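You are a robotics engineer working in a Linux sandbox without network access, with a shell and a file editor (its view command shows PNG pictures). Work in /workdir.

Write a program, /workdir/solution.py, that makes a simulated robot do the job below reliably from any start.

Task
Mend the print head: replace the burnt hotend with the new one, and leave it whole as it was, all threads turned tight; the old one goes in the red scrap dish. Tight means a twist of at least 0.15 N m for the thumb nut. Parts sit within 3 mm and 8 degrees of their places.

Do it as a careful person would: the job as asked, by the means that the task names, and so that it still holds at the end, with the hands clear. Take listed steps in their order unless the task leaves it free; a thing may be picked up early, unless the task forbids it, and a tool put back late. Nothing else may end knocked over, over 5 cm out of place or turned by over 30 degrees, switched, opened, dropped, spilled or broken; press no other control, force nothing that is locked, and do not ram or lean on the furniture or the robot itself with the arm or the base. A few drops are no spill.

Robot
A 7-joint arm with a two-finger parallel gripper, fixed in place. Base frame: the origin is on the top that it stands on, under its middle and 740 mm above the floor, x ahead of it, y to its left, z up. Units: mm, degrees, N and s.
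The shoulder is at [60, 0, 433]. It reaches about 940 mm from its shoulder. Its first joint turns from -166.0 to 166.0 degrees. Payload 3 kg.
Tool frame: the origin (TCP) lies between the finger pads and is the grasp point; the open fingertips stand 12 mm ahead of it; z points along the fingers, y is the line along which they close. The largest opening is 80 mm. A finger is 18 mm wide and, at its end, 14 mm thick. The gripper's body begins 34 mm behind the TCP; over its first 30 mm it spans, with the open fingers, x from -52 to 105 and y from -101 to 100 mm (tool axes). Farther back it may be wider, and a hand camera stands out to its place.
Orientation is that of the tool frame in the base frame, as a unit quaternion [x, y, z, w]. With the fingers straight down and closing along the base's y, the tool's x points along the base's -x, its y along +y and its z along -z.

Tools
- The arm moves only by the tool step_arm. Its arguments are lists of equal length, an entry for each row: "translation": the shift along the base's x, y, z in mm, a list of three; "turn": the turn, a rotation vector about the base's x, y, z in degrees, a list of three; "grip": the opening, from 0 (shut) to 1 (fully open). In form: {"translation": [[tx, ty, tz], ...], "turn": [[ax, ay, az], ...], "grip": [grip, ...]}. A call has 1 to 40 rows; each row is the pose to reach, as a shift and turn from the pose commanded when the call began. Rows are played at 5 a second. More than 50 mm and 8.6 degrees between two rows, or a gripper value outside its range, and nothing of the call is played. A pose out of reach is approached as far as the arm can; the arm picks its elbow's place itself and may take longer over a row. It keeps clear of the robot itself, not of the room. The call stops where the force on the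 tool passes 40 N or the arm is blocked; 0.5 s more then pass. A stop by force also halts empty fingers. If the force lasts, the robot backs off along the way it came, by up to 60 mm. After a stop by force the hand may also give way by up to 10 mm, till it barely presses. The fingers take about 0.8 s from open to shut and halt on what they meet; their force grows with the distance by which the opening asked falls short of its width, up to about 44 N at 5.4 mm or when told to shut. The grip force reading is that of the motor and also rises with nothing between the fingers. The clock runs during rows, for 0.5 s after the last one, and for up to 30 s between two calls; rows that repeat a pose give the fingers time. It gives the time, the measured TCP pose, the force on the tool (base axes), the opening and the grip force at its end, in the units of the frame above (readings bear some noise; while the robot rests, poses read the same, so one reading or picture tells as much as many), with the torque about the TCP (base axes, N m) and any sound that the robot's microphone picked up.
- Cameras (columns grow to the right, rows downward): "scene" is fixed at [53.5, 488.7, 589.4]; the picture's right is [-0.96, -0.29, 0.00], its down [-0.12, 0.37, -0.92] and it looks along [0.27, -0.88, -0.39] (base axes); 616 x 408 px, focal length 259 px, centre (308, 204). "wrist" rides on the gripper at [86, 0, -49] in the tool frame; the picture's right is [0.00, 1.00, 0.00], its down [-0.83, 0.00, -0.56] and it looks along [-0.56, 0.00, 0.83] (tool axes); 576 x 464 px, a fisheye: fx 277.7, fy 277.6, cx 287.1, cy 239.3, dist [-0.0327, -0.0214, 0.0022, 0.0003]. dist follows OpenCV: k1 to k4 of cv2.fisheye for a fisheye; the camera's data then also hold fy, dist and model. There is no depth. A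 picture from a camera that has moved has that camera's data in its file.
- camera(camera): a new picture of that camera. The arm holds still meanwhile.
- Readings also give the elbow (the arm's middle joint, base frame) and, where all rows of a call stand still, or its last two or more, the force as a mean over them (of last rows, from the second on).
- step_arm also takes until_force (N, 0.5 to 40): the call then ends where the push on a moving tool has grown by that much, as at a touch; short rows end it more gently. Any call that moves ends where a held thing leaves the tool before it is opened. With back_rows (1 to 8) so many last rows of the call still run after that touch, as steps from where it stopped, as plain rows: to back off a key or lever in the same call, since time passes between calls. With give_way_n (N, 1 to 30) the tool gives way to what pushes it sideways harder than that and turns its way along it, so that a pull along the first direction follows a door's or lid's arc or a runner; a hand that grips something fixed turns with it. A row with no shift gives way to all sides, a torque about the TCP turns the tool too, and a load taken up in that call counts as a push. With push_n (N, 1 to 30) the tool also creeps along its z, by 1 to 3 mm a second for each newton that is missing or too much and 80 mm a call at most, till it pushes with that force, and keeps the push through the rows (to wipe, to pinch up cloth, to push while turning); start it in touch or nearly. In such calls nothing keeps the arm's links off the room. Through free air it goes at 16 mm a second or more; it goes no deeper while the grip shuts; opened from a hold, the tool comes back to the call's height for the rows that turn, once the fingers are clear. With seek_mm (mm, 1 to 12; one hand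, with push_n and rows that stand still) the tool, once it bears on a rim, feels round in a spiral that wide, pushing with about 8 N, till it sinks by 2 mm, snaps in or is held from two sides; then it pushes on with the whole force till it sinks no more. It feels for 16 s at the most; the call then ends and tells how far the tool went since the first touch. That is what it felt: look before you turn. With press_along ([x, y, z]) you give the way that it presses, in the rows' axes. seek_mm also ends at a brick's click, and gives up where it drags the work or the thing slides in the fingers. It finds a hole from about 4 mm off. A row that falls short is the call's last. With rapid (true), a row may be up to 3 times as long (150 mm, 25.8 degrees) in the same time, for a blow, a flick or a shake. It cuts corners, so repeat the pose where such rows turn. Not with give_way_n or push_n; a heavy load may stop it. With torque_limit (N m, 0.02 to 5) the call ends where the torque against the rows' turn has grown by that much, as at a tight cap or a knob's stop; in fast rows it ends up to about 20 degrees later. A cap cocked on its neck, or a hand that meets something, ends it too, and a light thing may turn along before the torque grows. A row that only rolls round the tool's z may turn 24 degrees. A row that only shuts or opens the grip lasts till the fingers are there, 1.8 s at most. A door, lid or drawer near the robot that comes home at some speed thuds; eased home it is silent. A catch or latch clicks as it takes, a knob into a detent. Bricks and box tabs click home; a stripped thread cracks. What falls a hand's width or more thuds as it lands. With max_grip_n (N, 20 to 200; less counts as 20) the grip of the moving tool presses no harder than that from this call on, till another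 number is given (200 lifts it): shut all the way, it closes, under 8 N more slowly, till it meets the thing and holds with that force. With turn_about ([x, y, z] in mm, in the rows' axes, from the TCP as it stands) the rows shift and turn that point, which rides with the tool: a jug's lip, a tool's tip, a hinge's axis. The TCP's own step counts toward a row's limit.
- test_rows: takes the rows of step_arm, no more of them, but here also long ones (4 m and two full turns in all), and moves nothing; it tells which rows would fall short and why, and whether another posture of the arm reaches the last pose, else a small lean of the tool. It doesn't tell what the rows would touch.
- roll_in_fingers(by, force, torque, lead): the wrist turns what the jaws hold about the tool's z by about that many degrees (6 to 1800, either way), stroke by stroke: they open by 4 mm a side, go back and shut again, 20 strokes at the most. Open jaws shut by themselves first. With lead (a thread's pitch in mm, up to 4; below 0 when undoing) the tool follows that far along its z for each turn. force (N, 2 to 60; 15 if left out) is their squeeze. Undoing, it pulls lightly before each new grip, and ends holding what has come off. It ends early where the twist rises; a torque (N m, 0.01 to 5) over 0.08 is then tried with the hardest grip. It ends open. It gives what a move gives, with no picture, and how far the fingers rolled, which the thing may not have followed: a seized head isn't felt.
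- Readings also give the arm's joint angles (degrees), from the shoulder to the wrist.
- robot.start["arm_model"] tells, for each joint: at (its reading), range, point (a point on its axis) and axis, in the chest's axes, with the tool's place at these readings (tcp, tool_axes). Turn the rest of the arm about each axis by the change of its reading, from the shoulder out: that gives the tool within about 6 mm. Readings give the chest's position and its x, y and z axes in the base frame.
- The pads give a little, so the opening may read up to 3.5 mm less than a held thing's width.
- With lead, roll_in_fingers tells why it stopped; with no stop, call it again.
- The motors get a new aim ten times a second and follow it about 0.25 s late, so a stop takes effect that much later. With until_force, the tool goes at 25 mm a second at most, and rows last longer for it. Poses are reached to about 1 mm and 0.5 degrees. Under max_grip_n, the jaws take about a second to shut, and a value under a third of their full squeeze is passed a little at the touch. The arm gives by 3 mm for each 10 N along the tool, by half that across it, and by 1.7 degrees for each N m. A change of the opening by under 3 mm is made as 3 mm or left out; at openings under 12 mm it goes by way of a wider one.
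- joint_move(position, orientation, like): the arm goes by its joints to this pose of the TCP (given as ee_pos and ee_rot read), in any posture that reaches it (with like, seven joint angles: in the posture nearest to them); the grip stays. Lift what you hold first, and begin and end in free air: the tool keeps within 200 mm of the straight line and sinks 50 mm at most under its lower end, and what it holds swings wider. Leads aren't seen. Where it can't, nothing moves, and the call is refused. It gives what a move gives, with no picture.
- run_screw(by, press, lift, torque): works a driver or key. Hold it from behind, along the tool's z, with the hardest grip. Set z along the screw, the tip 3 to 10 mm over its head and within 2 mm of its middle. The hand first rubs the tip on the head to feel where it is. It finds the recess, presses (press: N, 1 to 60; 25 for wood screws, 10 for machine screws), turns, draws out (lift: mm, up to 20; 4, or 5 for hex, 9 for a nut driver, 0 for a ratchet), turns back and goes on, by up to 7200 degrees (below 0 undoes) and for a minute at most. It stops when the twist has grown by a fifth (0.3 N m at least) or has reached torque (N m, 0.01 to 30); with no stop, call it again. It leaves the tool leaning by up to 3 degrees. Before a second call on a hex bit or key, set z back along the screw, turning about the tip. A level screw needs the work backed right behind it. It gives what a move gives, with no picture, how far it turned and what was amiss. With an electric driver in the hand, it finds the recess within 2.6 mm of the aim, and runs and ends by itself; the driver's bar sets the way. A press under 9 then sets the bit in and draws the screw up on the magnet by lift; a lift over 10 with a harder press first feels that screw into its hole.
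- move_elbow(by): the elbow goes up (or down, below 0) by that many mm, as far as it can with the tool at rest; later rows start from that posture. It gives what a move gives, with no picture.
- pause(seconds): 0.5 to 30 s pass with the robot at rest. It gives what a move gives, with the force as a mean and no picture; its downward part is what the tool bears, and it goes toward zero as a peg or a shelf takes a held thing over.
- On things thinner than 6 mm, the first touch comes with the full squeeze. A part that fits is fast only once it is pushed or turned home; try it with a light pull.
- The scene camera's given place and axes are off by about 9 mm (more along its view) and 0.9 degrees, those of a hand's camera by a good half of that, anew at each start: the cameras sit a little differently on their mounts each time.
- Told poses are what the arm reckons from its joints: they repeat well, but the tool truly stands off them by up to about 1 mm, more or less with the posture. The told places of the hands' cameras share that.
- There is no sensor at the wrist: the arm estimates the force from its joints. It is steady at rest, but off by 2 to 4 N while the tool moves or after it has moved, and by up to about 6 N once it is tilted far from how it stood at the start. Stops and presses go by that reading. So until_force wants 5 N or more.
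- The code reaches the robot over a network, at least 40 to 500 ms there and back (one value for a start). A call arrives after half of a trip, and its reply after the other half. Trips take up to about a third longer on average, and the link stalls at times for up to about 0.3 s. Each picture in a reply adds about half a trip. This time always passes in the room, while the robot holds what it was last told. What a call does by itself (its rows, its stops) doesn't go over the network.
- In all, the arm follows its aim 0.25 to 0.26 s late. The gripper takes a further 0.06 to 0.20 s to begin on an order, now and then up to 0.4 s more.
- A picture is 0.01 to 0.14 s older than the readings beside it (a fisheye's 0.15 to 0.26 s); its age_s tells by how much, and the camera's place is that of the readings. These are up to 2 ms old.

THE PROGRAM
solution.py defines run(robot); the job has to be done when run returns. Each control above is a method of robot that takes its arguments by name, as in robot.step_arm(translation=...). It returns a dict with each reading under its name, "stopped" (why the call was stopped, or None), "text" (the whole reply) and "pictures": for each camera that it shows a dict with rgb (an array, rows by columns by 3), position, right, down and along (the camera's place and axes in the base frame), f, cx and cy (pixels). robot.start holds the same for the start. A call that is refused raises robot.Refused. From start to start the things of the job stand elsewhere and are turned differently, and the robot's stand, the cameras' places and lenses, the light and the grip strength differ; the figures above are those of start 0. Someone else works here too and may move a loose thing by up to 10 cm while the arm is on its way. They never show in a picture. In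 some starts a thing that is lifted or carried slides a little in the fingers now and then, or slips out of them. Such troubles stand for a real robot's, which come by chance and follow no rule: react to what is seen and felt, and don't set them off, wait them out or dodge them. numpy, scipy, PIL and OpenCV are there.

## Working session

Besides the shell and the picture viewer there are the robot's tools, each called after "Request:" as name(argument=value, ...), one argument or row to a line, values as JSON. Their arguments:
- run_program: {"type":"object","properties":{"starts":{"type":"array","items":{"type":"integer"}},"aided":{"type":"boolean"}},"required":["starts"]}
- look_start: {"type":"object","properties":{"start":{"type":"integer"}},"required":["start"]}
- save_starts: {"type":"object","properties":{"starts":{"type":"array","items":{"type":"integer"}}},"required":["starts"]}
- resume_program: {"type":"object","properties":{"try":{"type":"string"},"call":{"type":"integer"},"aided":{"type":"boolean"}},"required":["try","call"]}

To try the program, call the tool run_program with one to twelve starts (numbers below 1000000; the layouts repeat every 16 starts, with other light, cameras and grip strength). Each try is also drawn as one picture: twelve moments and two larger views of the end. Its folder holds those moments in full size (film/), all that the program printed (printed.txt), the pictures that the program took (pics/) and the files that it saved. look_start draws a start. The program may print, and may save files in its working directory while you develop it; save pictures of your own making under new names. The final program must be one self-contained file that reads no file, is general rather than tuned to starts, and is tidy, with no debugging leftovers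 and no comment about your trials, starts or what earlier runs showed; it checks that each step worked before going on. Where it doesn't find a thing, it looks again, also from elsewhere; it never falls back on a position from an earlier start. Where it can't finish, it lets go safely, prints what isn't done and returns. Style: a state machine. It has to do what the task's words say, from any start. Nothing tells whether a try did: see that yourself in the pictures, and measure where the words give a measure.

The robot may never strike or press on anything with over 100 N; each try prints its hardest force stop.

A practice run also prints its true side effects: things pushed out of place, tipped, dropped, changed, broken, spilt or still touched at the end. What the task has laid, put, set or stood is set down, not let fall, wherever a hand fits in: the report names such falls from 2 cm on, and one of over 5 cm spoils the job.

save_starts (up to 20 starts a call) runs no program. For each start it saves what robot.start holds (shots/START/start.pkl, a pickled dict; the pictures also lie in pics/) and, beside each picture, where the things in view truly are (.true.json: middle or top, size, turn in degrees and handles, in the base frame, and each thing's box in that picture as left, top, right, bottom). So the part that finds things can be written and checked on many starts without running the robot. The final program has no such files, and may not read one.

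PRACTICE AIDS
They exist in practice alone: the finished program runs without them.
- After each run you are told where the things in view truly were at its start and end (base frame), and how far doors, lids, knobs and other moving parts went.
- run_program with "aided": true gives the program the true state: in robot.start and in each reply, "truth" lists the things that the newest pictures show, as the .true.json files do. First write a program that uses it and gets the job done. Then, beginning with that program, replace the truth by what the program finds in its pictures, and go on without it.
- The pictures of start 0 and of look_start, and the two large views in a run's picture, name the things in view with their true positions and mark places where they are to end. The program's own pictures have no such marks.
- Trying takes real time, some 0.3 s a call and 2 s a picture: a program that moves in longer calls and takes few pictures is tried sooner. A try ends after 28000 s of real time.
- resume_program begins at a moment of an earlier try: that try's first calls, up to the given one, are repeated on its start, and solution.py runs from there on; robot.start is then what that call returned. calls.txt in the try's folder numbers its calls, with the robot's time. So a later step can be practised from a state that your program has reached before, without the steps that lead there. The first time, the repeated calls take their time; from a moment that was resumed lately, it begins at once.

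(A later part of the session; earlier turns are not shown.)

```bash
cd /workdir/dev && sed -n 480,860p p4_job.py
```

```text
            lambda grip: self.within_reach(grip.tool))

    def pick_up(self):
        """Find a loose part, look at it from close by until it stays put, and grip it."""
        arm, part = self.arm, self.part
        arm.open()
        self.search(part)
        settled = False
        for _ in range(5):
            before, grip = part.frame, self.plan_grip(part, self.bodies(part))
            if grip is None:
                return State.MAKE_ROOM
            self.go(grip.tool @ pose(z=-self.HOVER))
            if settled:
                break
            if self.sight(part, [self.review(arm.look())]):
                settled = max(part.kind.misfit(before, part.frame)) < 8
            else:
                self.vain.append(grip.tool)
                self.search(part)
        else:
            raise Trouble("it looks different each time")
        self.vain.append(grip.tool)
        self.reach_for(grip)
        self.hold = inverse(arm.tool) @ part.frame
        arm.shut(grip.width)
        self.vain = []
        LOG.gripped(self)  # dev
        return State.LIFT

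    def make_room(self):
        """Turn to a loose neighbour that is in the fingers' way, if moving that would help."""
        for other in self.loose_things():
            if (other is not self.dish and self.plan_grip(self.part, self.bodies(self.part, other))
                    and self.plan_grip(other, self.bodies(other))):
                self.part, self.purpose = other, State.PARK
                return State.PICK_UP
        return State.SHOVE

    def plan_shove(self):
        """The first and the last pose of the tool in the best stroke, or None."""
        model, frame, bodies = *self.part.body, self.bodies(self.part)

        def room(shift):
            moved = shifted(frame, shift + (0, 0, 3))
            return min(self.ground.gap(carry(moved, model.corners)),
                       *[gap_of_bodies((model, moved), body, 70) for body in bodies], 70)

        def leeway(shift):
            middle = carry(frame, [model.middle]) + shift
            return min(self.ground.gap(middle), distance_to(middle, bodies))

        options, at_first, least = [], room(np.zeros(3)), min(leeway(0), 12) - 3
        for way in np.pad(ring(24), ((0, 0), (0, 1))) @ self.head[:3, :3].T:
            shifts = list(itertools.takewhile(lambda shift: leeway(shift) > least,
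                                              [length * way for length in range(30, 151, 15)]))
            merits = [(room(shift) - at_first) / 5 - i / 4 for i, shift in enumerate(shifts)]
            if merits:
                stroke = shifts[np.argmax(merits)] + 5 * way
                options += [(cost - max(merits) + self.effort(start), (start, shifted(start, stroke)))
                            for cost, start in pushes_on(model, frame, way)]
        return cheapest(options, lambda stroke: self.crowding(
            [stroke[0], stroke[0] @ pose(z=-25), stroke[0] @ pose(z=-self.HOVER)]
            + self.arm.path(*stroke, step=20)[::-1], 0, bodies), lambda stroke: self.within_reach(*stroke))

    def shove(self):
        """Push a part that is hemmed in out into the open, with the shut fingertips."""
        arm, part = self.arm, self.part
        stroke = self.plan_shove()
        if stroke is None:
            part.place = Place.UNKNOWN
            raise Trouble("the fingers have no room to get at it")
        start, end = stroke
        LOG.note("shove", LOG.rel(self.head, part.frame), LOG.rel(self.head, start), (end - start)[:3, 3] @ self.head[:3, :3])  # dev
        self.vain.append(start)
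        self.go(start @ pose(z=-self.HOVER))
        self.reach_for(Grip(start, 0, 0))
        arm.touches(end, 10, step=5)
        part.frame, part.place = shifted(part.frame, (arm.tool - start)[:3, 3]), Place.UNKNOWN
        raise Trouble("it was hemmed in, and has been pushed")

    def lift(self):
        """Draw the part back, slowly till it is free, and take it up."""
        arm = self.arm
        self.part.place = Place.HAND
        self.laid &= self.part is not self.old
        arm.move(arm.aim @ pose(z=-20), step=4)
        arm.move(self.aloft(arm.aim), step=25)
        return self.purpose

    # -------- states: putting a part down

    def plan_set_down(self, spots, level, bodies, cost_of):
        """The best pose of the tool for standing the part on one of some (cost, place) spots."""
        kind, opening = self.part.kind, min(self.arm.width + 12, Arm.SPAN)
        options = []
        for tilt, yaw in itertools.product(TILTS, range(0, 360, 15)):
            tool = hand_down(0, 0, 0, bearing(self.head[:3, 0]) + yaw) @ pose(turn=(0, tilt, 0))
            middle = carry(tool @ self.hold, kind.model.middle)
            bottom = min(lowest(kind.model, tool @ self.hold), lowest(finger_model(round(opening)), tool) - 2.1)
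            tool = shifted(tool, (-middle[0], -middle[1], level - bottom))
            if lowest(PALM, tool) > level + 4:
                options += [(cost + self.effort(at) + cost_of(at @ self.hold), at)
                            for cost, at in ((cost, shifted(tool, (*xy, 0))) for cost, xy in spots)]

        def crowding(tool):
            body = kind.model, raised(tool @ self.hold, 4)
            if min(gap_of_bodies(body, other) for other in bodies) < 3:
                return np.inf
            return self.crowding([tool, raised(tool, 30)], opening, bodies)

        tool = cheapest(options, crowding, self.within_reach)
        if tool is None:
            raise Trouble("there is no room to put it down")
        return tool

    def set_down(self, tool, leeway):
        """Lower the part till it stands, at most that much higher than planned, and let go."""
        arm = self.arm
        self.go(raised(tool, 20))
        if not arm.touches(raised(tool, -10), 6, step=2) or arm.tool[2, 3] > tool[2, 3] + leeway:
            raise Trouble("it has not come down where it should")
        LOG.down(self, tool)  # dev
        self.let_go()

    def let_go(self):
        arm = self.arm
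        self.part.frame, self.part.place, self.hold = arm.tool @ self.hold, Place.UNKNOWN, None
        arm.open(arm.width + 12)
        arm.move(arm.aim @ pose(z=-30), step=10)

    def abandon(self):
        """Lower the part onto whatever is below it, and let go there."""
        self.arm.touches(raised(self.arm.aim, -self.arm.aim[2, 3]), 6, step=4)
        self.let_go()

    def park(self):
        """Stand the part on bare table in front of the head, as upright as the hold allows."""
        arm, kind = self.arm, self.part.kind
        places = [carry(self.head, (x, y, 0)) for x in range(-300, 301, 50) for y in range(-280, -79, 40)
                  if np.hypot(x, y) > 155]
        places = [place for place in places if 380 < np.linalg.norm((place - arm.shoulder)[:2]) < 720]
        places.sort(key=lambda place: np.linalg.norm(place - self.head[:3, 3]))

        def cost_of(frame):
            upright = pose(*frame[:3, 3], bearing(frame[:3, 0]))
            return kind.awkwardness(frame) / 5 + min(arm.strain(upright @ kind.grip), 2) + 0.3 * (
                gap_between(upright, self.head)[1] / 90 if not kind.round else 0)

        for _ in range(8):
            bodies = self.bodies(self.part)
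            free = [place[:2] for place in places
                    if self.ground.room(place) > 50 and distance_to([place + (0, 0, 10)], bodies) > 65]
            tool = self.plan_set_down([(i / 10, xy) for i, xy in enumerate(free[:6])], 0, bodies, cost_of)
            place = carry(tool @ self.hold, kind.model.middle) * (1, 1, 0)
            view, hold = self.look_down_at(place, tool, 0), self.hold
            self.note_hold(view)
            self.review(view)
            if not is_bare(view, place, [(kind.model, view.tool @ self.hold)]):
                places = [other for other in places if np.linalg.norm(other - place) > 55]
            elif (max(kind.misfit(self.hold, hold)) < 6
                  and self.clearance(tool, arm.width + 12, self.bodies(self.part)) > 0):
                self.set_down(tool, 30)
                self.part.place = Place.TABLE
                return State.CHOOSE
        raise Trouble("there is no bare place for it")

    def discard(self):
        """Lay the burnt hotend in the dish, once that is seen from right above."""
        for _ in range(6):
            before = self.dish.frame
            spots = [(np.hypot(x, y) / 40, carry(before, (x, y, 0))[:2])
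                     for x in (-36, -18, 0, 18, 36) for y in (-22, -11, 0, 11, 22)]
            tool = self.plan_set_down(spots, DISH_FLOOR, self.bodies(self.old),
                                      lambda frame: abs(frame[2, 1]) * 5)
            view, hold = self.look_down_at(before[:3, 3], tool, 115), self.hold
            self.note_hold(view)
            if not self.sight(self.dish, [view]):
                self.search(self.dish)
            elif max(*gap_between(before, self.dish.frame), *gap_between(hold, self.hold)) < 6:
                self.set_down(tool, 14)
                self.laid = True
                return State.LOCATE
        raise Trouble("the dish looks different each time")

    # -------- states: building up

    def insert(self):
        """Bring the part to its seat. If it sits badly in the fingers, take it anew first."""
        arm, part, kind = self.arm, self.part, self.part.kind
        seat = self.head @ kind.seat if part.seat is None else part.seat
        usual = inverse(kind.grip)
        self.hold = kind.twin_nearest(self.hold, usual)
        if (kind.misfit(self.hold, usual)[1] < 12
                and self.note_hold(self.look_from(self.aloft(seat @ kind.grip)))):
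            distance, angle = kind.misfit(self.hold, usual)
            if distance < 3.5 and angle < 6:
                return self.seat_part(seat @ inverse(self.hold))
        raise Trouble("it has to be taken anew")

    def seat_part(self, goal):
        part = self.part
        {self.new: self.seat_hotend, self.clamp: self.seat_clamp,
         self.nut: self.start_nut, self.duct: self.seat_duct}[part](goal)
        LOG.seated(self, goal)  # dev
        if part is self.nut:
            return State.TIGHTEN
        self.let_go()
        return State.VERIFY

    def height_over(self, goal):
        return self.arm.tool[2, 3] - goal[2, 3]

    def lower_past(self, rim, depth, goals):
        """Try the goals in turn till the part sinks past a rim that high over its seat."""
        arm = self.arm
        for goal in goals:
            arm.settle(raised(goal, rim + 2.5))
            arm.touches(raised(arm.aim, -depth - 4), 7, step=1)
            LOG.tried(self, goal)  # dev
            if self.height_over(goal) < rim - depth / 2:
                return shifted(goal, (arm.tool - goal)[:3, 3] * (1, 1, 0))
        raise Trouble("it does not go in")

    def seat_hotend(self, goal):
        """Feel for the rib with the hotend's neck, centre the neck on it and lower it."""
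        arm, along = self.arm, self.head[:3, 1]
        for shift in (0, 2, -2, 4, -4):
            start = shifted(goal, shift * along)
            arm.settle(raised(start, 8))
            arm.move(raised(arm.aim, -4.8), step=1, until_force=15)
            LOG.tried(self, start)  # dev
            if self.height_over(goal) > 4.8:
                continue
            middle, walls = arm.aim, []
            for side in (1, -1, 1):
                arm.move(shifted(middle, 2.5 * side * along), step=0.7)
                walls.append((arm.tool - start)[:3, 3] @ along)
            LOG.walls(self, start, walls)  # dev
            arm.move(shifted(middle, np.mean(walls[1:]) * along), step=1)
            if walls[2] - walls[1] < 2.2:
                arm.touches(raised(arm.aim, -5), 12, step=1)
                if self.height_over(goal) < 1.5:
                    return
        raise Trouble("its neck does not find the rib")

    def seat_clamp(self, goal):
        """Thread the clamp on the stud, then swing it about that till the pin goes in."""
        goal = self.lower_past(15.3, 3, [shifted(goal, shift) for shift in spiral(1.1, 13)])
        stud = carry(self.head, NUT_KIND.seat[:3, 3])
        goal = self.lower_past(6.6, 3, [nudged(goal, np.array([0, 0, 0, 0, 0, turn]), stud)
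                                        for turn in (0, -2, 2, -4, 4)])
        self.arm.touches(raised(goal, -4), 10, step=1)
        if self.height_over(goal) > 1.5:
            raise Trouble("it does not go all the way down")

    def start_nut(self, goal):
        """Press the nut on the stud and turn it a little, till the thread holds a light pull."""
        arm = self.arm
        for shift in spiral(1.2, 7):
            arm.settle(raised(shifted(goal, shift), 10))
            arm.touches(raised(arm.aim, -9), 7, step=1)
            LOG.tried(self, goal)  # dev
            arm.move(raised(arm.tool, -1.5))
            arm.move(nudged(arm.aim, np.array([0, 0, -0.3, 0, 0, -120]), (arm.aim @ self.hold)[:3, 3]))
            if arm.resists_pull(3.5):
                arm.move(arm.tool)
                return
            arm.move(raised(arm.aim, 5))
        raise Trouble("its thread does not take")

    def seat_duct(self, goal):
        """Lower the duct between its guides and press it till it snaps home."""
        arm = self.arm
        goal = self.lower_past(3.8, 2.4, [shifted(goal, shift) for shift in spiral(0.9, 13)])
        rest = arm.tool
        for depth in (8, 11, 14):
            press = raised(rest, -depth)
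            arm.play(arm.path(arm.aim, press, 1.5) + [press])
            LOG.note("press", self.height_over(rest), self.height_over(goal), arm.force)  # dev
            if arm.resists_pull(2.5):
                arm.play(arm.path(arm.aim, press, 1.5) + [press])
                LOG.note("press", self.height_over(rest), self.height_over(goal), arm.force)  # dev
                arm.move(raised(arm.tool, -0.5), step=2)
                return
        raise Trouble("it does not snap home")

    def tighten(self):
        """Run the nut down till the twist rises, and try that a second time."""
        self.nut.frame, self.nut.place, self.hold = self.nut.seat, Place.UNKNOWN, None
        self.arm.open(self.arm.width + 12)
        tight = 0
        for _ in range(12):
            ended = self.roll_nut(1, self.NUT_HEIGHT + 0.5, 0.3)
            tight = tight + 1 if "rose to the torque" in ended else 0
            if tight == 2:
                return State.VERIFY
        raise Trouble("it does not get tight")

    # -------- states: checking

    def head_views(self):
        self.go(lifted_to(self.arm.aim, self.CRUISE))
        self.arm.open()
        return [self.look_from(self.over_head(*place)) for place in ((0, 10, 118, 90), (15, 0, 118, 10))]

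    def check_seat(self, part, views):
        """Measure a part on the head, and note whether it sits right."""
        seat = self.head @ part.kind.seat
        sighting = fit_near(views, part.kind, seat, self.bodies(part), LOOSE)
        distance, angle = part.kind.misfit(sighting.frame, seat)
        LOG.checked(self, part, sighting)  # dev
        if not (sighting.sure and distance < 2.2 and angle < 5):
            part.place = Place.UNKNOWN
            raise Trouble(f"the {part.name} does not sit right")
        part.place, part.frame = Place.SEAT, part.kind.twin_nearest(sighting.frame, seat)

    def verify(self):
        self.check_seat(self.part, self.head_views())
        return State.CHOOSE

    def inspect(self):
        """See once more that all is in its place, and take the hand away."""
        if not self.scrap_is_in_dish():
            self.old.place = Place.UNKNOWN
            raise Trouble("the burnt hotend is not in the dish")
        views = self.head_views()
        for part in (self.clamp, self.nut, self.duct):
            self.check_seat(part, views)
        self.go(self.over_head(0, -90, 240, 90))
        print("Done: the head is whole with the new hotend, and the burnt one is in the dish.")
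        return State.END

    # -------- states: when something has gone wrong

    def recover(self):
        """Get clear. A part that is still held is put down; one that is not is looked for."""
        arm = self.arm
        if self.ground is None:
            return State.FIND_HEAD
        if arm.held_width and self.failed not in (State.LIFT, State.RECOVER):
            self.lift()
            return State.DISCARD if self.part is self.old else State.PARK
        if arm.held_width:
            self.abandon()
        elif self.hold is not None:
            part, height = self.part, min(arm.tool[2, 3], 40)
            self.let_go()
            part.frame = raised(part.frame, height - part.frame[2, 3])
            LOG.dropped(self)  # dev
        else:
            arm.move(arm.aim @ pose(z=-30), step=10)
        return State.CHOOSE

    def give_up(self):
        """Put down what is held, take the hand away, and say what is left undone."""
        arm = self.arm
        for step in (self.lift, self.park, self.abandon):
            with contextlib.suppress(Trouble, arm.robot.Refused):
                if arm.held_width:
                    step()
        with contextlib.suppress(Trouble, arm.robot.Refused):
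            if not arm.held_width:
                arm.open(arm.width + 12)
            arm.move(lifted_to(arm.aim, 240))
        for thing in (self.old, *self.stack):
            if thing.place is not (Place.DISH if thing is self.old else Place.SEAT):
                print(f"Not done: the {thing.name} is {thing.place.value}.")
        return State.END


def run(robot):
    Job(robot).run()
```

```bash
cd /workdir/dev && cat p1_shapes.py
```

```text
"""Replace the burnt hotend of a print head.

The job runs as a state machine (class Job). The parts are found by their colours in the
wrist camera's pictures and measured by fitting the edges of solid models to them.
Units are mm, degrees, N and N m. A pose is a 4 x 4 matrix.
"""
import collections
import contextlib
import enum
import functools
import itertools
from dataclasses import dataclass, replace

import cv2
import numpy as np
from scipy import ndimage
from scipy.spatial.transform import Rotation


# ---------------------------------------------------------------- poses

X_AXIS, Y_AXIS, Z_AXIS = np.eye(3)


def pose(x=0.0, y=0.0, z=0.0, yaw=0.0, turn=None):
    """A pose from a place and a yaw, or from a place and a rotation vector."""
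    matrix = np.eye(4)
    vector = (0, 0, yaw) if turn is None else turn
    matrix[:3, :3] = Rotation.from_rotvec(np.array(vector, float), degrees=True).as_matrix()
    matrix[:3, 3] = x, y, z
    return matrix


def inverse(frame):
    return np.linalg.inv(frame)


def carry(frame, points):
    """Points of a frame, in the axes that the frame is given in."""
    return np.asarray(points, float) @ frame[:3, :3].T + frame[:3, 3]


def shifted(frame, shift):
    return pose(*shift) @ frame


def raised(frame, height):
    return shifted(frame, (0, 0, height))


def lifted_to(frame, height):
    return raised(frame, max(0.0, height - frame[2, 3]))


def nudged(frame, step, pivot):
    """A pose shifted by step[:3] and turned by step[3:] about a pivot, in outer axes."""
    return pose(*(pivot + step[:3]), turn=step[3:]) @ pose(*-pivot) @ frame


def turn_between(start, end):
    """The rotation vector, in outer axes, that turns one pose into another."""
    return Rotation.from_matrix(end[:3, :3] @ start[:3, :3].T).as_rotvec(degrees=True)


def gap_between(first, second):
    """The distance and the angle between two poses."""
    return (np.linalg.norm(first[:3, 3] - second[:3, 3]),
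            np.linalg.norm(turn_between(first, second)))


def bearing(vector):
    return np.degrees(np.arctan2(vector[1], vector[0]))


def wrapped(angle):
    return (angle + 180) % 360 - 180


def angle_between(first, second):
    return np.degrees(np.arccos(np.clip(np.dot(first, second), -1, 1)))


def lean(frame):
    """The angle between a frame's z and the vertical."""
    return angle_between(frame[:3, 2], Z_AXIS)


def hand_down(x, y, z, yaw):
    """The tool with its fingers down and its camera looking toward the bearing yaw."""
    return pose(x, y, z, yaw) @ pose(turn=(0, 180, 0))


def tilt_onto(start, end):
    """The shortest rotation vector that turns one direction into another."""
    axis = np.cross(start, end)
    size = np.linalg.norm(axis)
    return axis / max(size, 1e-9) * np.degrees(np.arctan2(size, np.dot(start, end)))


def tilt_and_yaw(tool):
    """A tool's orientation as a level rotation vector applied to a hand_down with a yaw."""
    tilt = tilt_onto((0, 0, -1), tool[:3, 2])
    return tilt, bearing((pose(turn=-tilt) @ tool)[:3, 1]) - 90


# ---------------------------------------------------------------- solid models

COLOURS = ("none", "black", "white", "metal", "red", "orange", "yellow", "blue")
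HOTEND_AXIS = 11.0
FIN_PITCH = 3.71


class Solid:
    """The convex body between two polygons with equal numbers of corners."""

    def __init__(self, colour, lower, upper, round_side=False):
        lower, upper = np.array(lower, float), np.array(upper, float)
        self.code = COLOURS.index(colour)
        self.corners = np.vstack([lower, upper])
        count = len(lower)
        spread = [0, count // 3, 2 * count // 3]
        foot, top = self._plane(*lower[spread]), self._plane(*upper[spread])
        sides = [self._plane(lower[i - 1], lower[i], upper[i]) for i in range(count)]
        self.planes = np.array(sides + [foot, top])
        self.edges = []
        for i, side in enumerate(sides):
            self.edges += [(lower[i - 1], lower[i], side, foot, False),
                           (upper[i - 1], upper[i], side, top, False),
                           (lower[i - 1], upper[i - 1], side, sides[i - 1], round_side)]

    def _plane(self, a, b, c):
        (x, y, z), (u, v, w) = b - a, c - a
        normal = np.array([y * w - z * v, z * u - x * w, x * v - y * u])
        normal *= np.sign(normal @ (a - self.corners.mean(0))) / np.linalg.norm(normal)
        return np.append(normal, normal @ a)


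def rectangle(xs, ys, z):
    return [(xs[0], ys[0], z), (xs[1], ys[0], z), (xs[1], ys[1], z), (xs[0], ys[1], z)]


def block(colour, xs, ys, zs):
    return Solid(colour, *[rectangle(xs, ys, z) for z in zs])


def ring(count):
    angles = np.arange(count) * 2 * np.pi / count
    return np.column_stack([np.cos(angles), np.sin(angles)])


def post(colour, x, y, radius, zs, count=12):
    """An upright cylinder."""
    outline = ring(count) * radius + (x, y)
    return Solid(colour, *[[(a, b, z) for a, b in outline] for z in zs], round_side=True)


def disc(colour, radius, ys, count=20):
    """A cylinder on the hotend's axis."""
    outline = ring(count) * radius + (0, HOTEND_AXIS)
    return Solid(colour, *[[(x, y, z) for x, z in outline] for y in ys], round_side=True)


class Model:
    """Solids that move as one, with points sampled along their edges."""

    def __init__(self, solids, spacing=1.5):
        self.solids = solids
        self.corners = np.vstack([solid.corners for solid in solids])
        self.middle = (self.corners.min(0) + self.corners.max(0)) / 2
        self.radius = np.linalg.norm(self.corners - self.middle, axis=1).max()
        self.planes = np.vstack([solid.planes for solid in solids])
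        self.first_planes = np.cumsum([0] + [len(solid.planes) for solid in solids[:-1]])
        self.first_corners = np.cumsum([0] + [len(solid.corners) for solid in solids[:-1]])
        samples = []
        for solid in solids:
            for a, b, left, right, round_side in solid.edges:
                length = np.linalg.norm(b - a)
                count = round(length / spacing) if length < 0.5 else max(1, int(length / spacing))
                samples += [(a + (b - a) * (i + 0.5) / count, (b - a) / length,
                             left[:3], right[:3], round_side) for i in range(count)]
        self.points, self.tangents, self.left, self.right, self.round_side = map(
            np.array, zip(*samples))

    def hides(self, points, eye):
        """Which points cannot be seen from the eye (all in the model's axes)."""
        slope = (eye - points) @ self.planes[:, :3].T
        depth = self.planes[:, 3] - points @ self.planes[:, :3].T
        crossing = depth / np.where(np.abs(slope) < 1e-9, 1e-9, slope)
        enter = np.maximum.reduceat(np.where(slope < 0, crossing, 0), self.first_planes, 1)
        leave = np.minimum.reduceat(np.where(slope < 0, 1, crossing), self.first_planes, 1)
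        return (enter < leave).any(1)

    def distance(self, points):
        """A lower bound of each point's distance to the model, negative inside."""
        outside = points @ self.planes[:, :3].T - self.planes[:, 3]
        return np.maximum.reduceat(outside, self.first_planes, 1).min(1)

    def edges_seen(self, eye):
        """The indices of the edge points that show from the eye."""
        sight = eye - self.points
        left, right = (self.left * sight).sum(1) > 0, (self.right * sight).sum(1) > 0
        index = np.flatnonzero(np.where(self.round_side, left != right, left | right))
        lifted = self.points[index] + 0.06 * (self.left[index] + self.right[index])
        return index[~self.hides(lifted, eye)]


def gap_of_bodies(first, second, gap=20.0):
    """The gap between two bodies, each a (model, pose) pair, if it is less than the one given."""
    for (model, frame), (other, other_frame) in ((first, second), (second, first)):
        points = carry(inverse(frame) @ other_frame, other.points)
        near = points[((points > model.corners.min(0) - gap)
                       & (points < model.corners.max(0) + gap)).all(1)]
        if len(near):
            gap = min(gap, model.distance(near).min())
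        if gap <= 0:
            break
    return gap


def lowest(model, frame):
    """The height of a body's lowest point."""
    return carry(frame, model.corners)[:, 2].min()


def distance_to(points, bodies):
    """The least distance between some points and some bodies."""
    return min(model.distance(carry(inverse(frame), points)).min() for model, frame in bodies)


@functools.lru_cache
def finger_model(opening):
    """Both fingers, a little oversize, in the tool's axes."""
    solids = []
    for side in (-1, 1):
        def section(inner, outer, z):
            return rectangle((-10, 10), side * (opening / 2 + np.array([inner, outer])), z)
        solids += [Solid("black", section(0, 15, 12), section(0, 15, -9)),
                   Solid("white", section(6, 15, -5), section(10, 27, -22)),
                   Solid("white", section(0, 27, -22), section(0, 27, -40))]
    return Model(solids, spacing=3)


# The gripper's body, its cable box, the camera with its stalk, and the wrist.
PALM = Model(
    [Solid("white", rectangle((-23, 23), (-102, 102), -34), rectangle((-33, 33), (-102, 102), -130)),
     block("black", (-53, 0), (-18, 18), (-80, -34)),
     block("black", (66, 108), (-18, 18), (-85, -34)),
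     block("black", (20, 70), (-8, 8), (-100, -58)),
     post("white", 0, 0, 50, (-250, -95))], spacing=6)

# A part's frame lies in the middle of its foot. The carriage's frame lies on the table,
# with y along the hotend, from the nozzle toward the clamp.
CARRIAGE = Model(
    [block("black", (-45, 45), (-42, 68), (30.5, 33.6)),
     block("white", (-7, 7), (-27, 11), (33.6, 39)),
     block("white", (-12, 12), (20.4, 25.5), (33.6, 44.2)),
     post("metal", 20, 24, 2.5, (58, 73.7)),
     post("metal", -20, 24, 2.5, (58, 64.6))]
    + [block("white", np.multiply(side, xs), ys, zs) for side in (-1, 1) for xs, ys, zs in (
        ((12.1, 27.9), (16, 32), (33.6, 58)),
        ((6.5, 12.1), (20.4, 25.5), (44.2, 55)),
        ((13.1, 16.6), (-21, 11.2), (33.6, 38.6)),
        ((16.3, 22.1), (-24.5, -20.2), (33.6, 39.2)),
        ((16.3, 22.1), (10.4, 14.7), (33.6, 39.2)))])

UNDERSIDE = Model([block("none", (-45, 45), (-43, 68), (0, 30.4)),
                   block("none", (-53, 53), (1, 25), (0, 7))], spacing=4)

HEATER_Y = -21.9
HEATER = Model(     # the hotend's block, with the cartridge that runs across it
    [block("metal", (-9, 9), (-27.5, -16.3), (0, 18.5)),
     Solid("metal", *[[(x, y, z) for y, z in ring(12) * 2.7 + (HEATER_Y, 4.6)] for x in (-9.5, 9.5)],
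           round_side=True)], spacing=1.0)
BARREL = Model(     # the rest of it, which is round
    [disc("metal", 3.1, (-31.8, -27.5), 8), disc("metal", 2, (-16.3, -13), 8),
     disc("red", 5, (-13, 16), 10), disc("red", 8, (16, 20.1)), disc("red", 6.1, (20.1, 26.1)),
     disc("red", 8, (26.1, 30.1)), disc("black", 4, (30.1, 34.1), 12)]
    + [disc("red", 11, (-13.1 + FIN_PITCH * i, -11.5 + FIN_PITCH * i)) for i in range(8)])
HOTEND = Model(HEATER.solids + BARREL.solids)

CLAMP = Model(
    [block("blue", (-27.9, 27.9), (-7.95, 7.95), (0.1, 10.1)),
     block("blue", (-4.7, 4.7), (-7.9, 7.9), (10.1, 16.9))]
    + [post("blue", x, 0, 3.15, (0.09, 10.11)) for x in (-20, 20)], spacing=1.0)

NUT_ENDS = 2.6, 18.95       # of its octagonal body; a brass boss stands out below
NUT = Model(
    [post("yellow", 0, 0, 12.68, NUT_ENDS, 8), post("metal", 0, 0, 5.6, (0, NUT_ENDS[0])),
     post("yellow", 0, 0, 5.6, (18.95, 18.96)),
     post("black", 0, 0, 2.4, (-0.01, 0)), post("black", 0, 0, 2.4, (18.96, 18.97))], spacing=0.7)

DUCT = Model(
    [block("orange", (-20.4, -16.9), (-15.1, 15.1), (0, 30.2)),
     block("orange", (16.9, 20.4), (-15.1, 15.1), (0, 30.2)),
     block("orange", (-20.4, 20.4), (-15.1, 15.1), (30.2, 32.8)),
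     block("black", (-15, 15), (-15, 15), (32.8, 41.9)),
     post("white", 0, 0, 4.1, (41.9, 41.92))], spacing=1.2)

DISH_FLOOR = 4.0
DISH = Model(
    [block("red", (-63, 63), (-48, 48), (0, DISH_FLOOR))]
    + [block("red", np.multiply(side, xs), np.multiply(side, ys), (4, 28)) for side in (-1, 1)
       for xs, ys in (((61, 69), (-50, 50)), ((-65, 65), (46, 54)))], spacing=4)
DISH_INSIDE = Model([block("red", (-54, 54), (-39, 39), (DISH_FLOOR, 22))], spacing=40)


@dataclass(frozen=True, eq=False)
class Kind:
    """What is known beforehand about a kind of thing; all is given in its own frame."""

    model: Model
    colour: str
    rests: tuple = ((0, 0, 0),)     # the turns from upright in which it lies still
    symmetry: int = 2               # how often it looks the same in a turn about its z
    seat: np.ndarray = None         # its place on the carriage
    grip: np.ndarray = None         # the tool's usual place on it
    pinches: tuple = ()             # (point, direction, width) where jaws fit, the usual first
    lookalikes: tuple = ()          # changes of pose that a fit may mistake for none

    @property
    def width(self):
        return self.pinches[0][2]

    @property
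    def round(self):
        """Whether its turn about its own z is of no account."""
        return self.symmetry > 2

    def twin_nearest(self, frame, reference):
        """Of the poses that look like the frame, the one most like the reference."""
        twins = [frame @ pose(yaw=360 * i / self.symmetry) for i in range(self.symmetry)]
        return min(twins, key=lambda twin: gap_between(twin, reference)[1])

    def misfit(self, frame, reference):
        """The distance and the angle between two poses, as far as they matter."""
        distance, angle = gap_between(self.twin_nearest(frame, reference), reference)
        return distance, lean(inverse(reference) @ frame) if self.round else angle

    def lying(self, x, y, yaw, rest=(0, 0, 0)):
        """Its pose at rest on the table, with its middle over a given point."""
        frame = pose(yaw=yaw) @ pose(turn=rest)
        middle = carry(frame, self.model.middle)
        return shifted(frame, (x - middle[0], y - middle[1], -lowest(self.model, frame)))

    def ups(self):
        """The directions in it that point up when it lies still."""
        return np.array([carry(pose(yaw=360 * i / self.symmetry), pose(turn=rest)[2, :3])
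                         for i in range(self.symmetry) for rest in self.rests])

    def up_at_rest(self, frame):
        return self.ups[np.argmax(self.ups @ frame[2, :3])]

    def settled(self, frame):
        """The nearest pose at rest on the table."""
        tilt = tilt_onto(frame[:3, :3] @ self.up_at_rest(frame), Z_AXIS)
        rest = turn_between(np.eye(4), pose(turn=tilt) @ frame)
        return self.lying(*carry(frame, self.model.middle)[:2], 0, rest)

    def awkwardness(self, frame):
        """For setting it down in a pose: the lean that it will end with, and half its toppling."""
        up = self.up_at_rest(frame)
        return angle_between(up, Z_AXIS) + angle_between(up, frame[2, :3]) / 2


HOTEND_KIND = Kind(
    HOTEND, "red", ((0, 0, 0), (0, 90, 0), (0, 180, 0), (0, -90, 0)), 1,
    pose(0, 0, 39), hand_down(0, 3, 16, 90),
    (((0, 3, 11), X_AXIS, 22), ((0, -7, 11), X_AXIS, 22), ((0, 1, 11), Y_AXIS, 66),
     *[((0, 0, 11), (x, 0, z), 22) for x, z in ring(12)[1:6]]),
    tuple(pose(y=fins * FIN_PITCH) for fins in (-1, -0.45, 0.45, 1)))
BURNT_KIND = replace(HOTEND_KIND, rests=((0, 0, 0),))   # it may lie in the dish any side up
CLAMP_KIND = Kind(
    CLAMP, "blue", ((0, 0, 0), (90, 0, 0), (0, 165, 0), (0, 180, 0)), 2,
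    pose(0, 24, 58), hand_down(0, 0, 17, 0),
    (((0, 0, 9), Y_AXIS, 16), ((0, 0, 6), X_AXIS, 56), ((0, 0, 8.5), Z_AXIS, 17)),
    (pose(z=10.2, turn=(180, 0, 0)),))
NUT_KIND = Kind(
    NUT, "yellow", ((0, 0, 0), (88.7, -17.7, 17.7), (180, 0, 0)), 8,
    pose(20, 24, 68), hand_down(0, 0, 18.5, 90),
    (*[((0, 0, 11), (x, y, 0), 24) for x, y in ring(24)[:3]], ((0, 0, 10), Z_AXIS, 20)),
    (*[pose(yaw=yaw) for yaw in (-15, -5, 5, 15)], pose(z=NUT_ENDS[1], turn=(180, 0, 0))))
DUCT_KIND = Kind(
    DUCT, "orange", ((0, 0, 0), (90, 0, 0), (0, 90, 0), (180, 0, 0)), 2,
    pose(0, -5, 34), hand_down(0, 0, 26, 90),
    (((0, 0, 23), X_AXIS, 41), ((0, 0, 32), Y_AXIS, 30)))
DISH_KIND = Kind(DISH, "red")
```

```bash
cd /workdir/dev && cat h1.py; cat s.sh; cat build.py; python build.py; ls /workdir
```

```text
class Test(Job):
    """Practice only: lets parts go in mid-carry, to try the recovery."""
    DROPS = {"burnt hotend": 0, "new hotend": 0, "clamp": 1, "thumb nut": 2, "fan duct": 2}

    def __init__(s, robot):
        super().__init__(robot); s.left = dict(s.DROPS); s.rng = np.random.default_rng(int(abs(robot.start["pictures"]["wrist"]["rgb"].astype(int).sum())) + SEED)

    def drop(s):
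        arm, rng = s.arm, s.rng
        s.left[s.part.name] -= 1; s.setbacks[s.part] = 0
        seat = lifted_to(s.head @ s.part.kind.seat @ s.part.kind.grip, s.CRUISE)
        far = shifted(seat, s.head[:3, :3] @ ((130, -20, 0) if s.part is s.old else (rng.uniform(-120, 120), -130, 0)))
        far = far @ pose(turn=(0, rng.uniform(-25, 25), rng.uniform(-20, 20)))
        a, b = (seat, far) if rng.random() < .6 or s.part is s.old else (far, seat)
        s.go(a); rows = arm.path(arm.aim, b, 20); k = rng.integers(len(rows)); rows += [b] * 2; st = arm.aim; w = arm.width
        LOG.out("DROP", s.part.name, "at", carry(inverse(s.head), rows[k][:3, 3]).round(), "out" if a is seat else "in")
        arm.aim = b; arm.held_width = None
        arm._read(arm.robot.step_arm(translation=[(r[:3, 3] - st[:3, 3]).tolist() for r in rows], turn=[turn_between(st, r).tolist() for r in rows],
                                     grip=[0 if i < k else min(1, (w + 14) / 80) for i in range(len(rows))]))
        arm.play([b] * 5)
        raise Trouble("it has slipped out of the fingers (test)")

    def seat_part(s, goal):
        if s.left[s.part.name] > 0: s.drop()
        return super().seat_part(goal)

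    def discard(s):
        if s.left[s.part.name] > 0: s.drop()
        return super().discard()


SEED = 1
def run(robot):
    Test(robot).run()
#!/bin/bash
for d in /workdir/runs/$1*; do echo "== $d"; grep -v '^      pic' $d/log.txt | grep -v '^        \.' | grep -v '^choose\|^lift\|^    firm' | sed 's/  */ /g; s/<run_path>.//' | cut -c1-${2:-200}; done
import sys,glob,re
src=''.join(open(f).read() for f in sorted(glob.glob('/workdir/dev/p[1-9]_*.py')))
if 'final' in sys.argv: src=''.join(l for l in src.splitlines(True) if not l.rstrip().endswith('# dev'))
else: src+=open('/workdir/dev/log.py').read()
compile(src,'solution.py','exec'); open('/workdir/solution.py','w').write(src); print(len(src.splitlines()),'lines')
2103 lines
dev
pics
runs
shots
solution.py
start0
view
```

Request:
run_program(
  starts=[13,10,6,4],
  aided=true,
)

```text
start 13: the program ran to its end; ended at 894 s after 313 calls; force stops 0; side effects: none; picture: runs/033_start13/film.png
truly, at the start (base frame, mm): new hotend middle [148.0, 611.0, 11.0], turned -123.0 degrees; hotend clamp middle [235.0, 614.0, 67.0], turned 45.0 degrees; thumb nut middle [249.0, 628.0, 78.0], turned 45.0 degrees; fan duct middle [255.0, 593.0, 55.0], turned 45.0 degrees; burnt hotend middle [251.0, 597.0, 50.0], turned 45.0 degrees; red scrap dish inside top [330.0, 750.0, 4.0], turned 74.0 degrees
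truly, at the end (base frame, mm): new hotend middle [252.0, 597.0, 50.0], turned 45.0 degrees; hotend clamp middle [234.0, 614.0, 67.0], turned 45.0 degrees; thumb nut middle [249.0, 628.0, 78.0], turned -142.0 degrees; fan duct middle [255.0, 593.0, 55.0], turned 45.0 degrees; burnt hotend middle [323.0, 725.0, 15.0], turned 31.0 degrees; red scrap dish inside top [330.0, 750.0, 4.0], turned 74.0 degrees; red scrap dish middle [330.0, 750.0, 14.0], turned 74.0 degrees; leaflet middle [100.0, 818.0, 133.0], turned 41.0 degrees; stepper motor middle [617.0, 769.0, 31.0], turned 35.0 degrees
new hotend, insert: it has to be taken anew
Done: the head is whole with the new hotend, and the burnt one is in the dish.

start 10: the program ran to its end; ended at 784 s after 306 calls; force stops 0; side effects: none; picture: runs/033_start10/film.png
truly, at the start (base frame, mm): new hotend middle [59.0, 417.0, 11.0], turned 114.0 degrees; hotend clamp middle [128.0, 508.0, 67.0], turned 45.0 degrees; thumb nut middle [143.0, 522.0, 78.0], turned 45.0 degrees; fan duct middle [149.0, 487.0, 55.0], turned 45.0 degrees; burnt hotend middle [145.0, 491.0, 50.0], turned 45.0 degrees; red scrap dish inside top [267.0, 583.0, 4.0], turned 59.0 degrees; leaflet middle [-54.0, 608.0, 133.0], turned 48.0 degrees
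truly, at the end (base frame, mm): new hotend middle [145.0, 491.0, 50.0], turned 45.0 degrees; hotend clamp middle [129.0, 508.0, 67.0], turned 45.0 degrees; thumb nut middle [143.0, 522.0, 78.0], turned -147.0 degrees; fan duct middle [149.0, 487.0, 55.0], turned 45.0 degrees; burnt hotend middle [264.0, 583.0, 15.0], turned 30.0 degrees; red scrap dish inside top [267.0, 583.0, 4.0], turned 59.0 degrees; red scrap dish middle [267.0, 583.0, 14.0], turned 59.0 degrees; leaflet middle [-54.0, 608.0, 133.0], turned 48.0 degrees; stepper motor middle [511.0, 663.0, 31.0], turned 35.0 degrees
Done: the head is whole with the new hotend, and the burnt one is in the dish.

start 6: the program ran to its end; ended at 1058 s after 436 calls; force stops 0; side effects: none; picture: runs/033_start6/film.png
truly, at the start (base frame, mm): new hotend middle [78.0, 475.0, 11.0], turned -159.0 degrees; hotend clamp middle [129.0, 578.0, 67.0], turned 45.0 degrees; thumb nut middle [143.0, 593.0, 78.0], turned 45.0 degrees; fan duct middle [149.0, 558.0, 55.0], turned 45.0 degrees; burnt hotend middle [146.0, 561.0, 50.0], turned 45.0 degrees; red scrap dish inside top [256.0, 642.0, 4.0], turned 62.0 degrees; red scrap dish middle [256.0, 642.0, 14.0], turned 62.0 degrees
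truly, at the end (base frame, mm): new hotend middle [146.0, 562.0, 50.0], turned 46.0 degrees; hotend clamp middle [129.0, 579.0, 67.0], turned 46.0 degrees; thumb nut middle [143.0, 593.0, 78.0], turned 37.0 degrees; fan duct middle [149.0, 558.0, 55.0], turned 45.0 degrees; burnt hotend middle [253.0, 643.0, 15.0], turned 30.0 degrees; red scrap dish inside top [256.0, 643.0, 4.0], turned 62.0 degrees; red scrap dish middle [256.0, 643.0, 14.0], turned 62.0 degrees; leaflet middle [-15.0, 742.0, 133.0], turned 49.0 degrees; stepper motor middle [511.0, 733.0, 31.0], turned 35.0 degrees
new hotend, insert: it has to be taken anew
clamp, insert: it has to be taken anew
fan duct, insert: it has to be taken anew
fan duct, insert: it has to be taken anew
fan duct, insert: it has to be taken anew
Done: the head is whole with the new hotend, and the burnt one is in the dish.

start 4: the program ran to its end; ended at 829 s after 332 calls; force stops 0; side effects: none; picture: runs/033_start4/film.png
truly, at the start (base frame, mm): new hotend middle [166.0, 705.0, 11.0], turned -66.0 degrees; hotend clamp middle [199.0, 649.0, 67.0], turned 45.0 degrees; thumb nut middle [213.0, 663.0, 78.0], turned 45.0 degrees; fan duct middle [220.0, 629.0, 55.0], turned 45.0 degrees; burnt hotend middle [216.0, 632.0, 50.0], turned 45.0 degrees; red scrap dish inside top [348.0, 731.0, 4.0], turned 56.0 degrees
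truly, at the end (base frame, mm): new hotend middle [216.0, 633.0, 50.0], turned 45.0 degrees; hotend clamp middle [200.0, 649.0, 67.0], turned 45.0 degrees; thumb nut middle [213.0, 663.0, 78.0], turned -139.0 degrees; fan duct middle [220.0, 629.0, 55.0], turned 45.0 degrees; burnt hotend middle [338.0, 714.0, 15.0], turned 30.0 degrees; red scrap dish inside top [348.0, 731.0, 4.0], turned 56.0 degrees; red scrap dish middle [348.0, 731.0, 14.0], turned 56.0 degrees; leaflet middle [-38.0, 758.0, 133.0], turned 40.0 degrees; stepper motor middle [582.0, 804.0, 31.0], turned 35.0 degrees
new hotend, insert: it has to be taken anew
fan duct, lift: the arm was held up (stopped in row 6: the held thing left the tool; the commanded pose is now the measured one)
Done: the head is whole with the new hotend, and the burnt one is in the dish.
```

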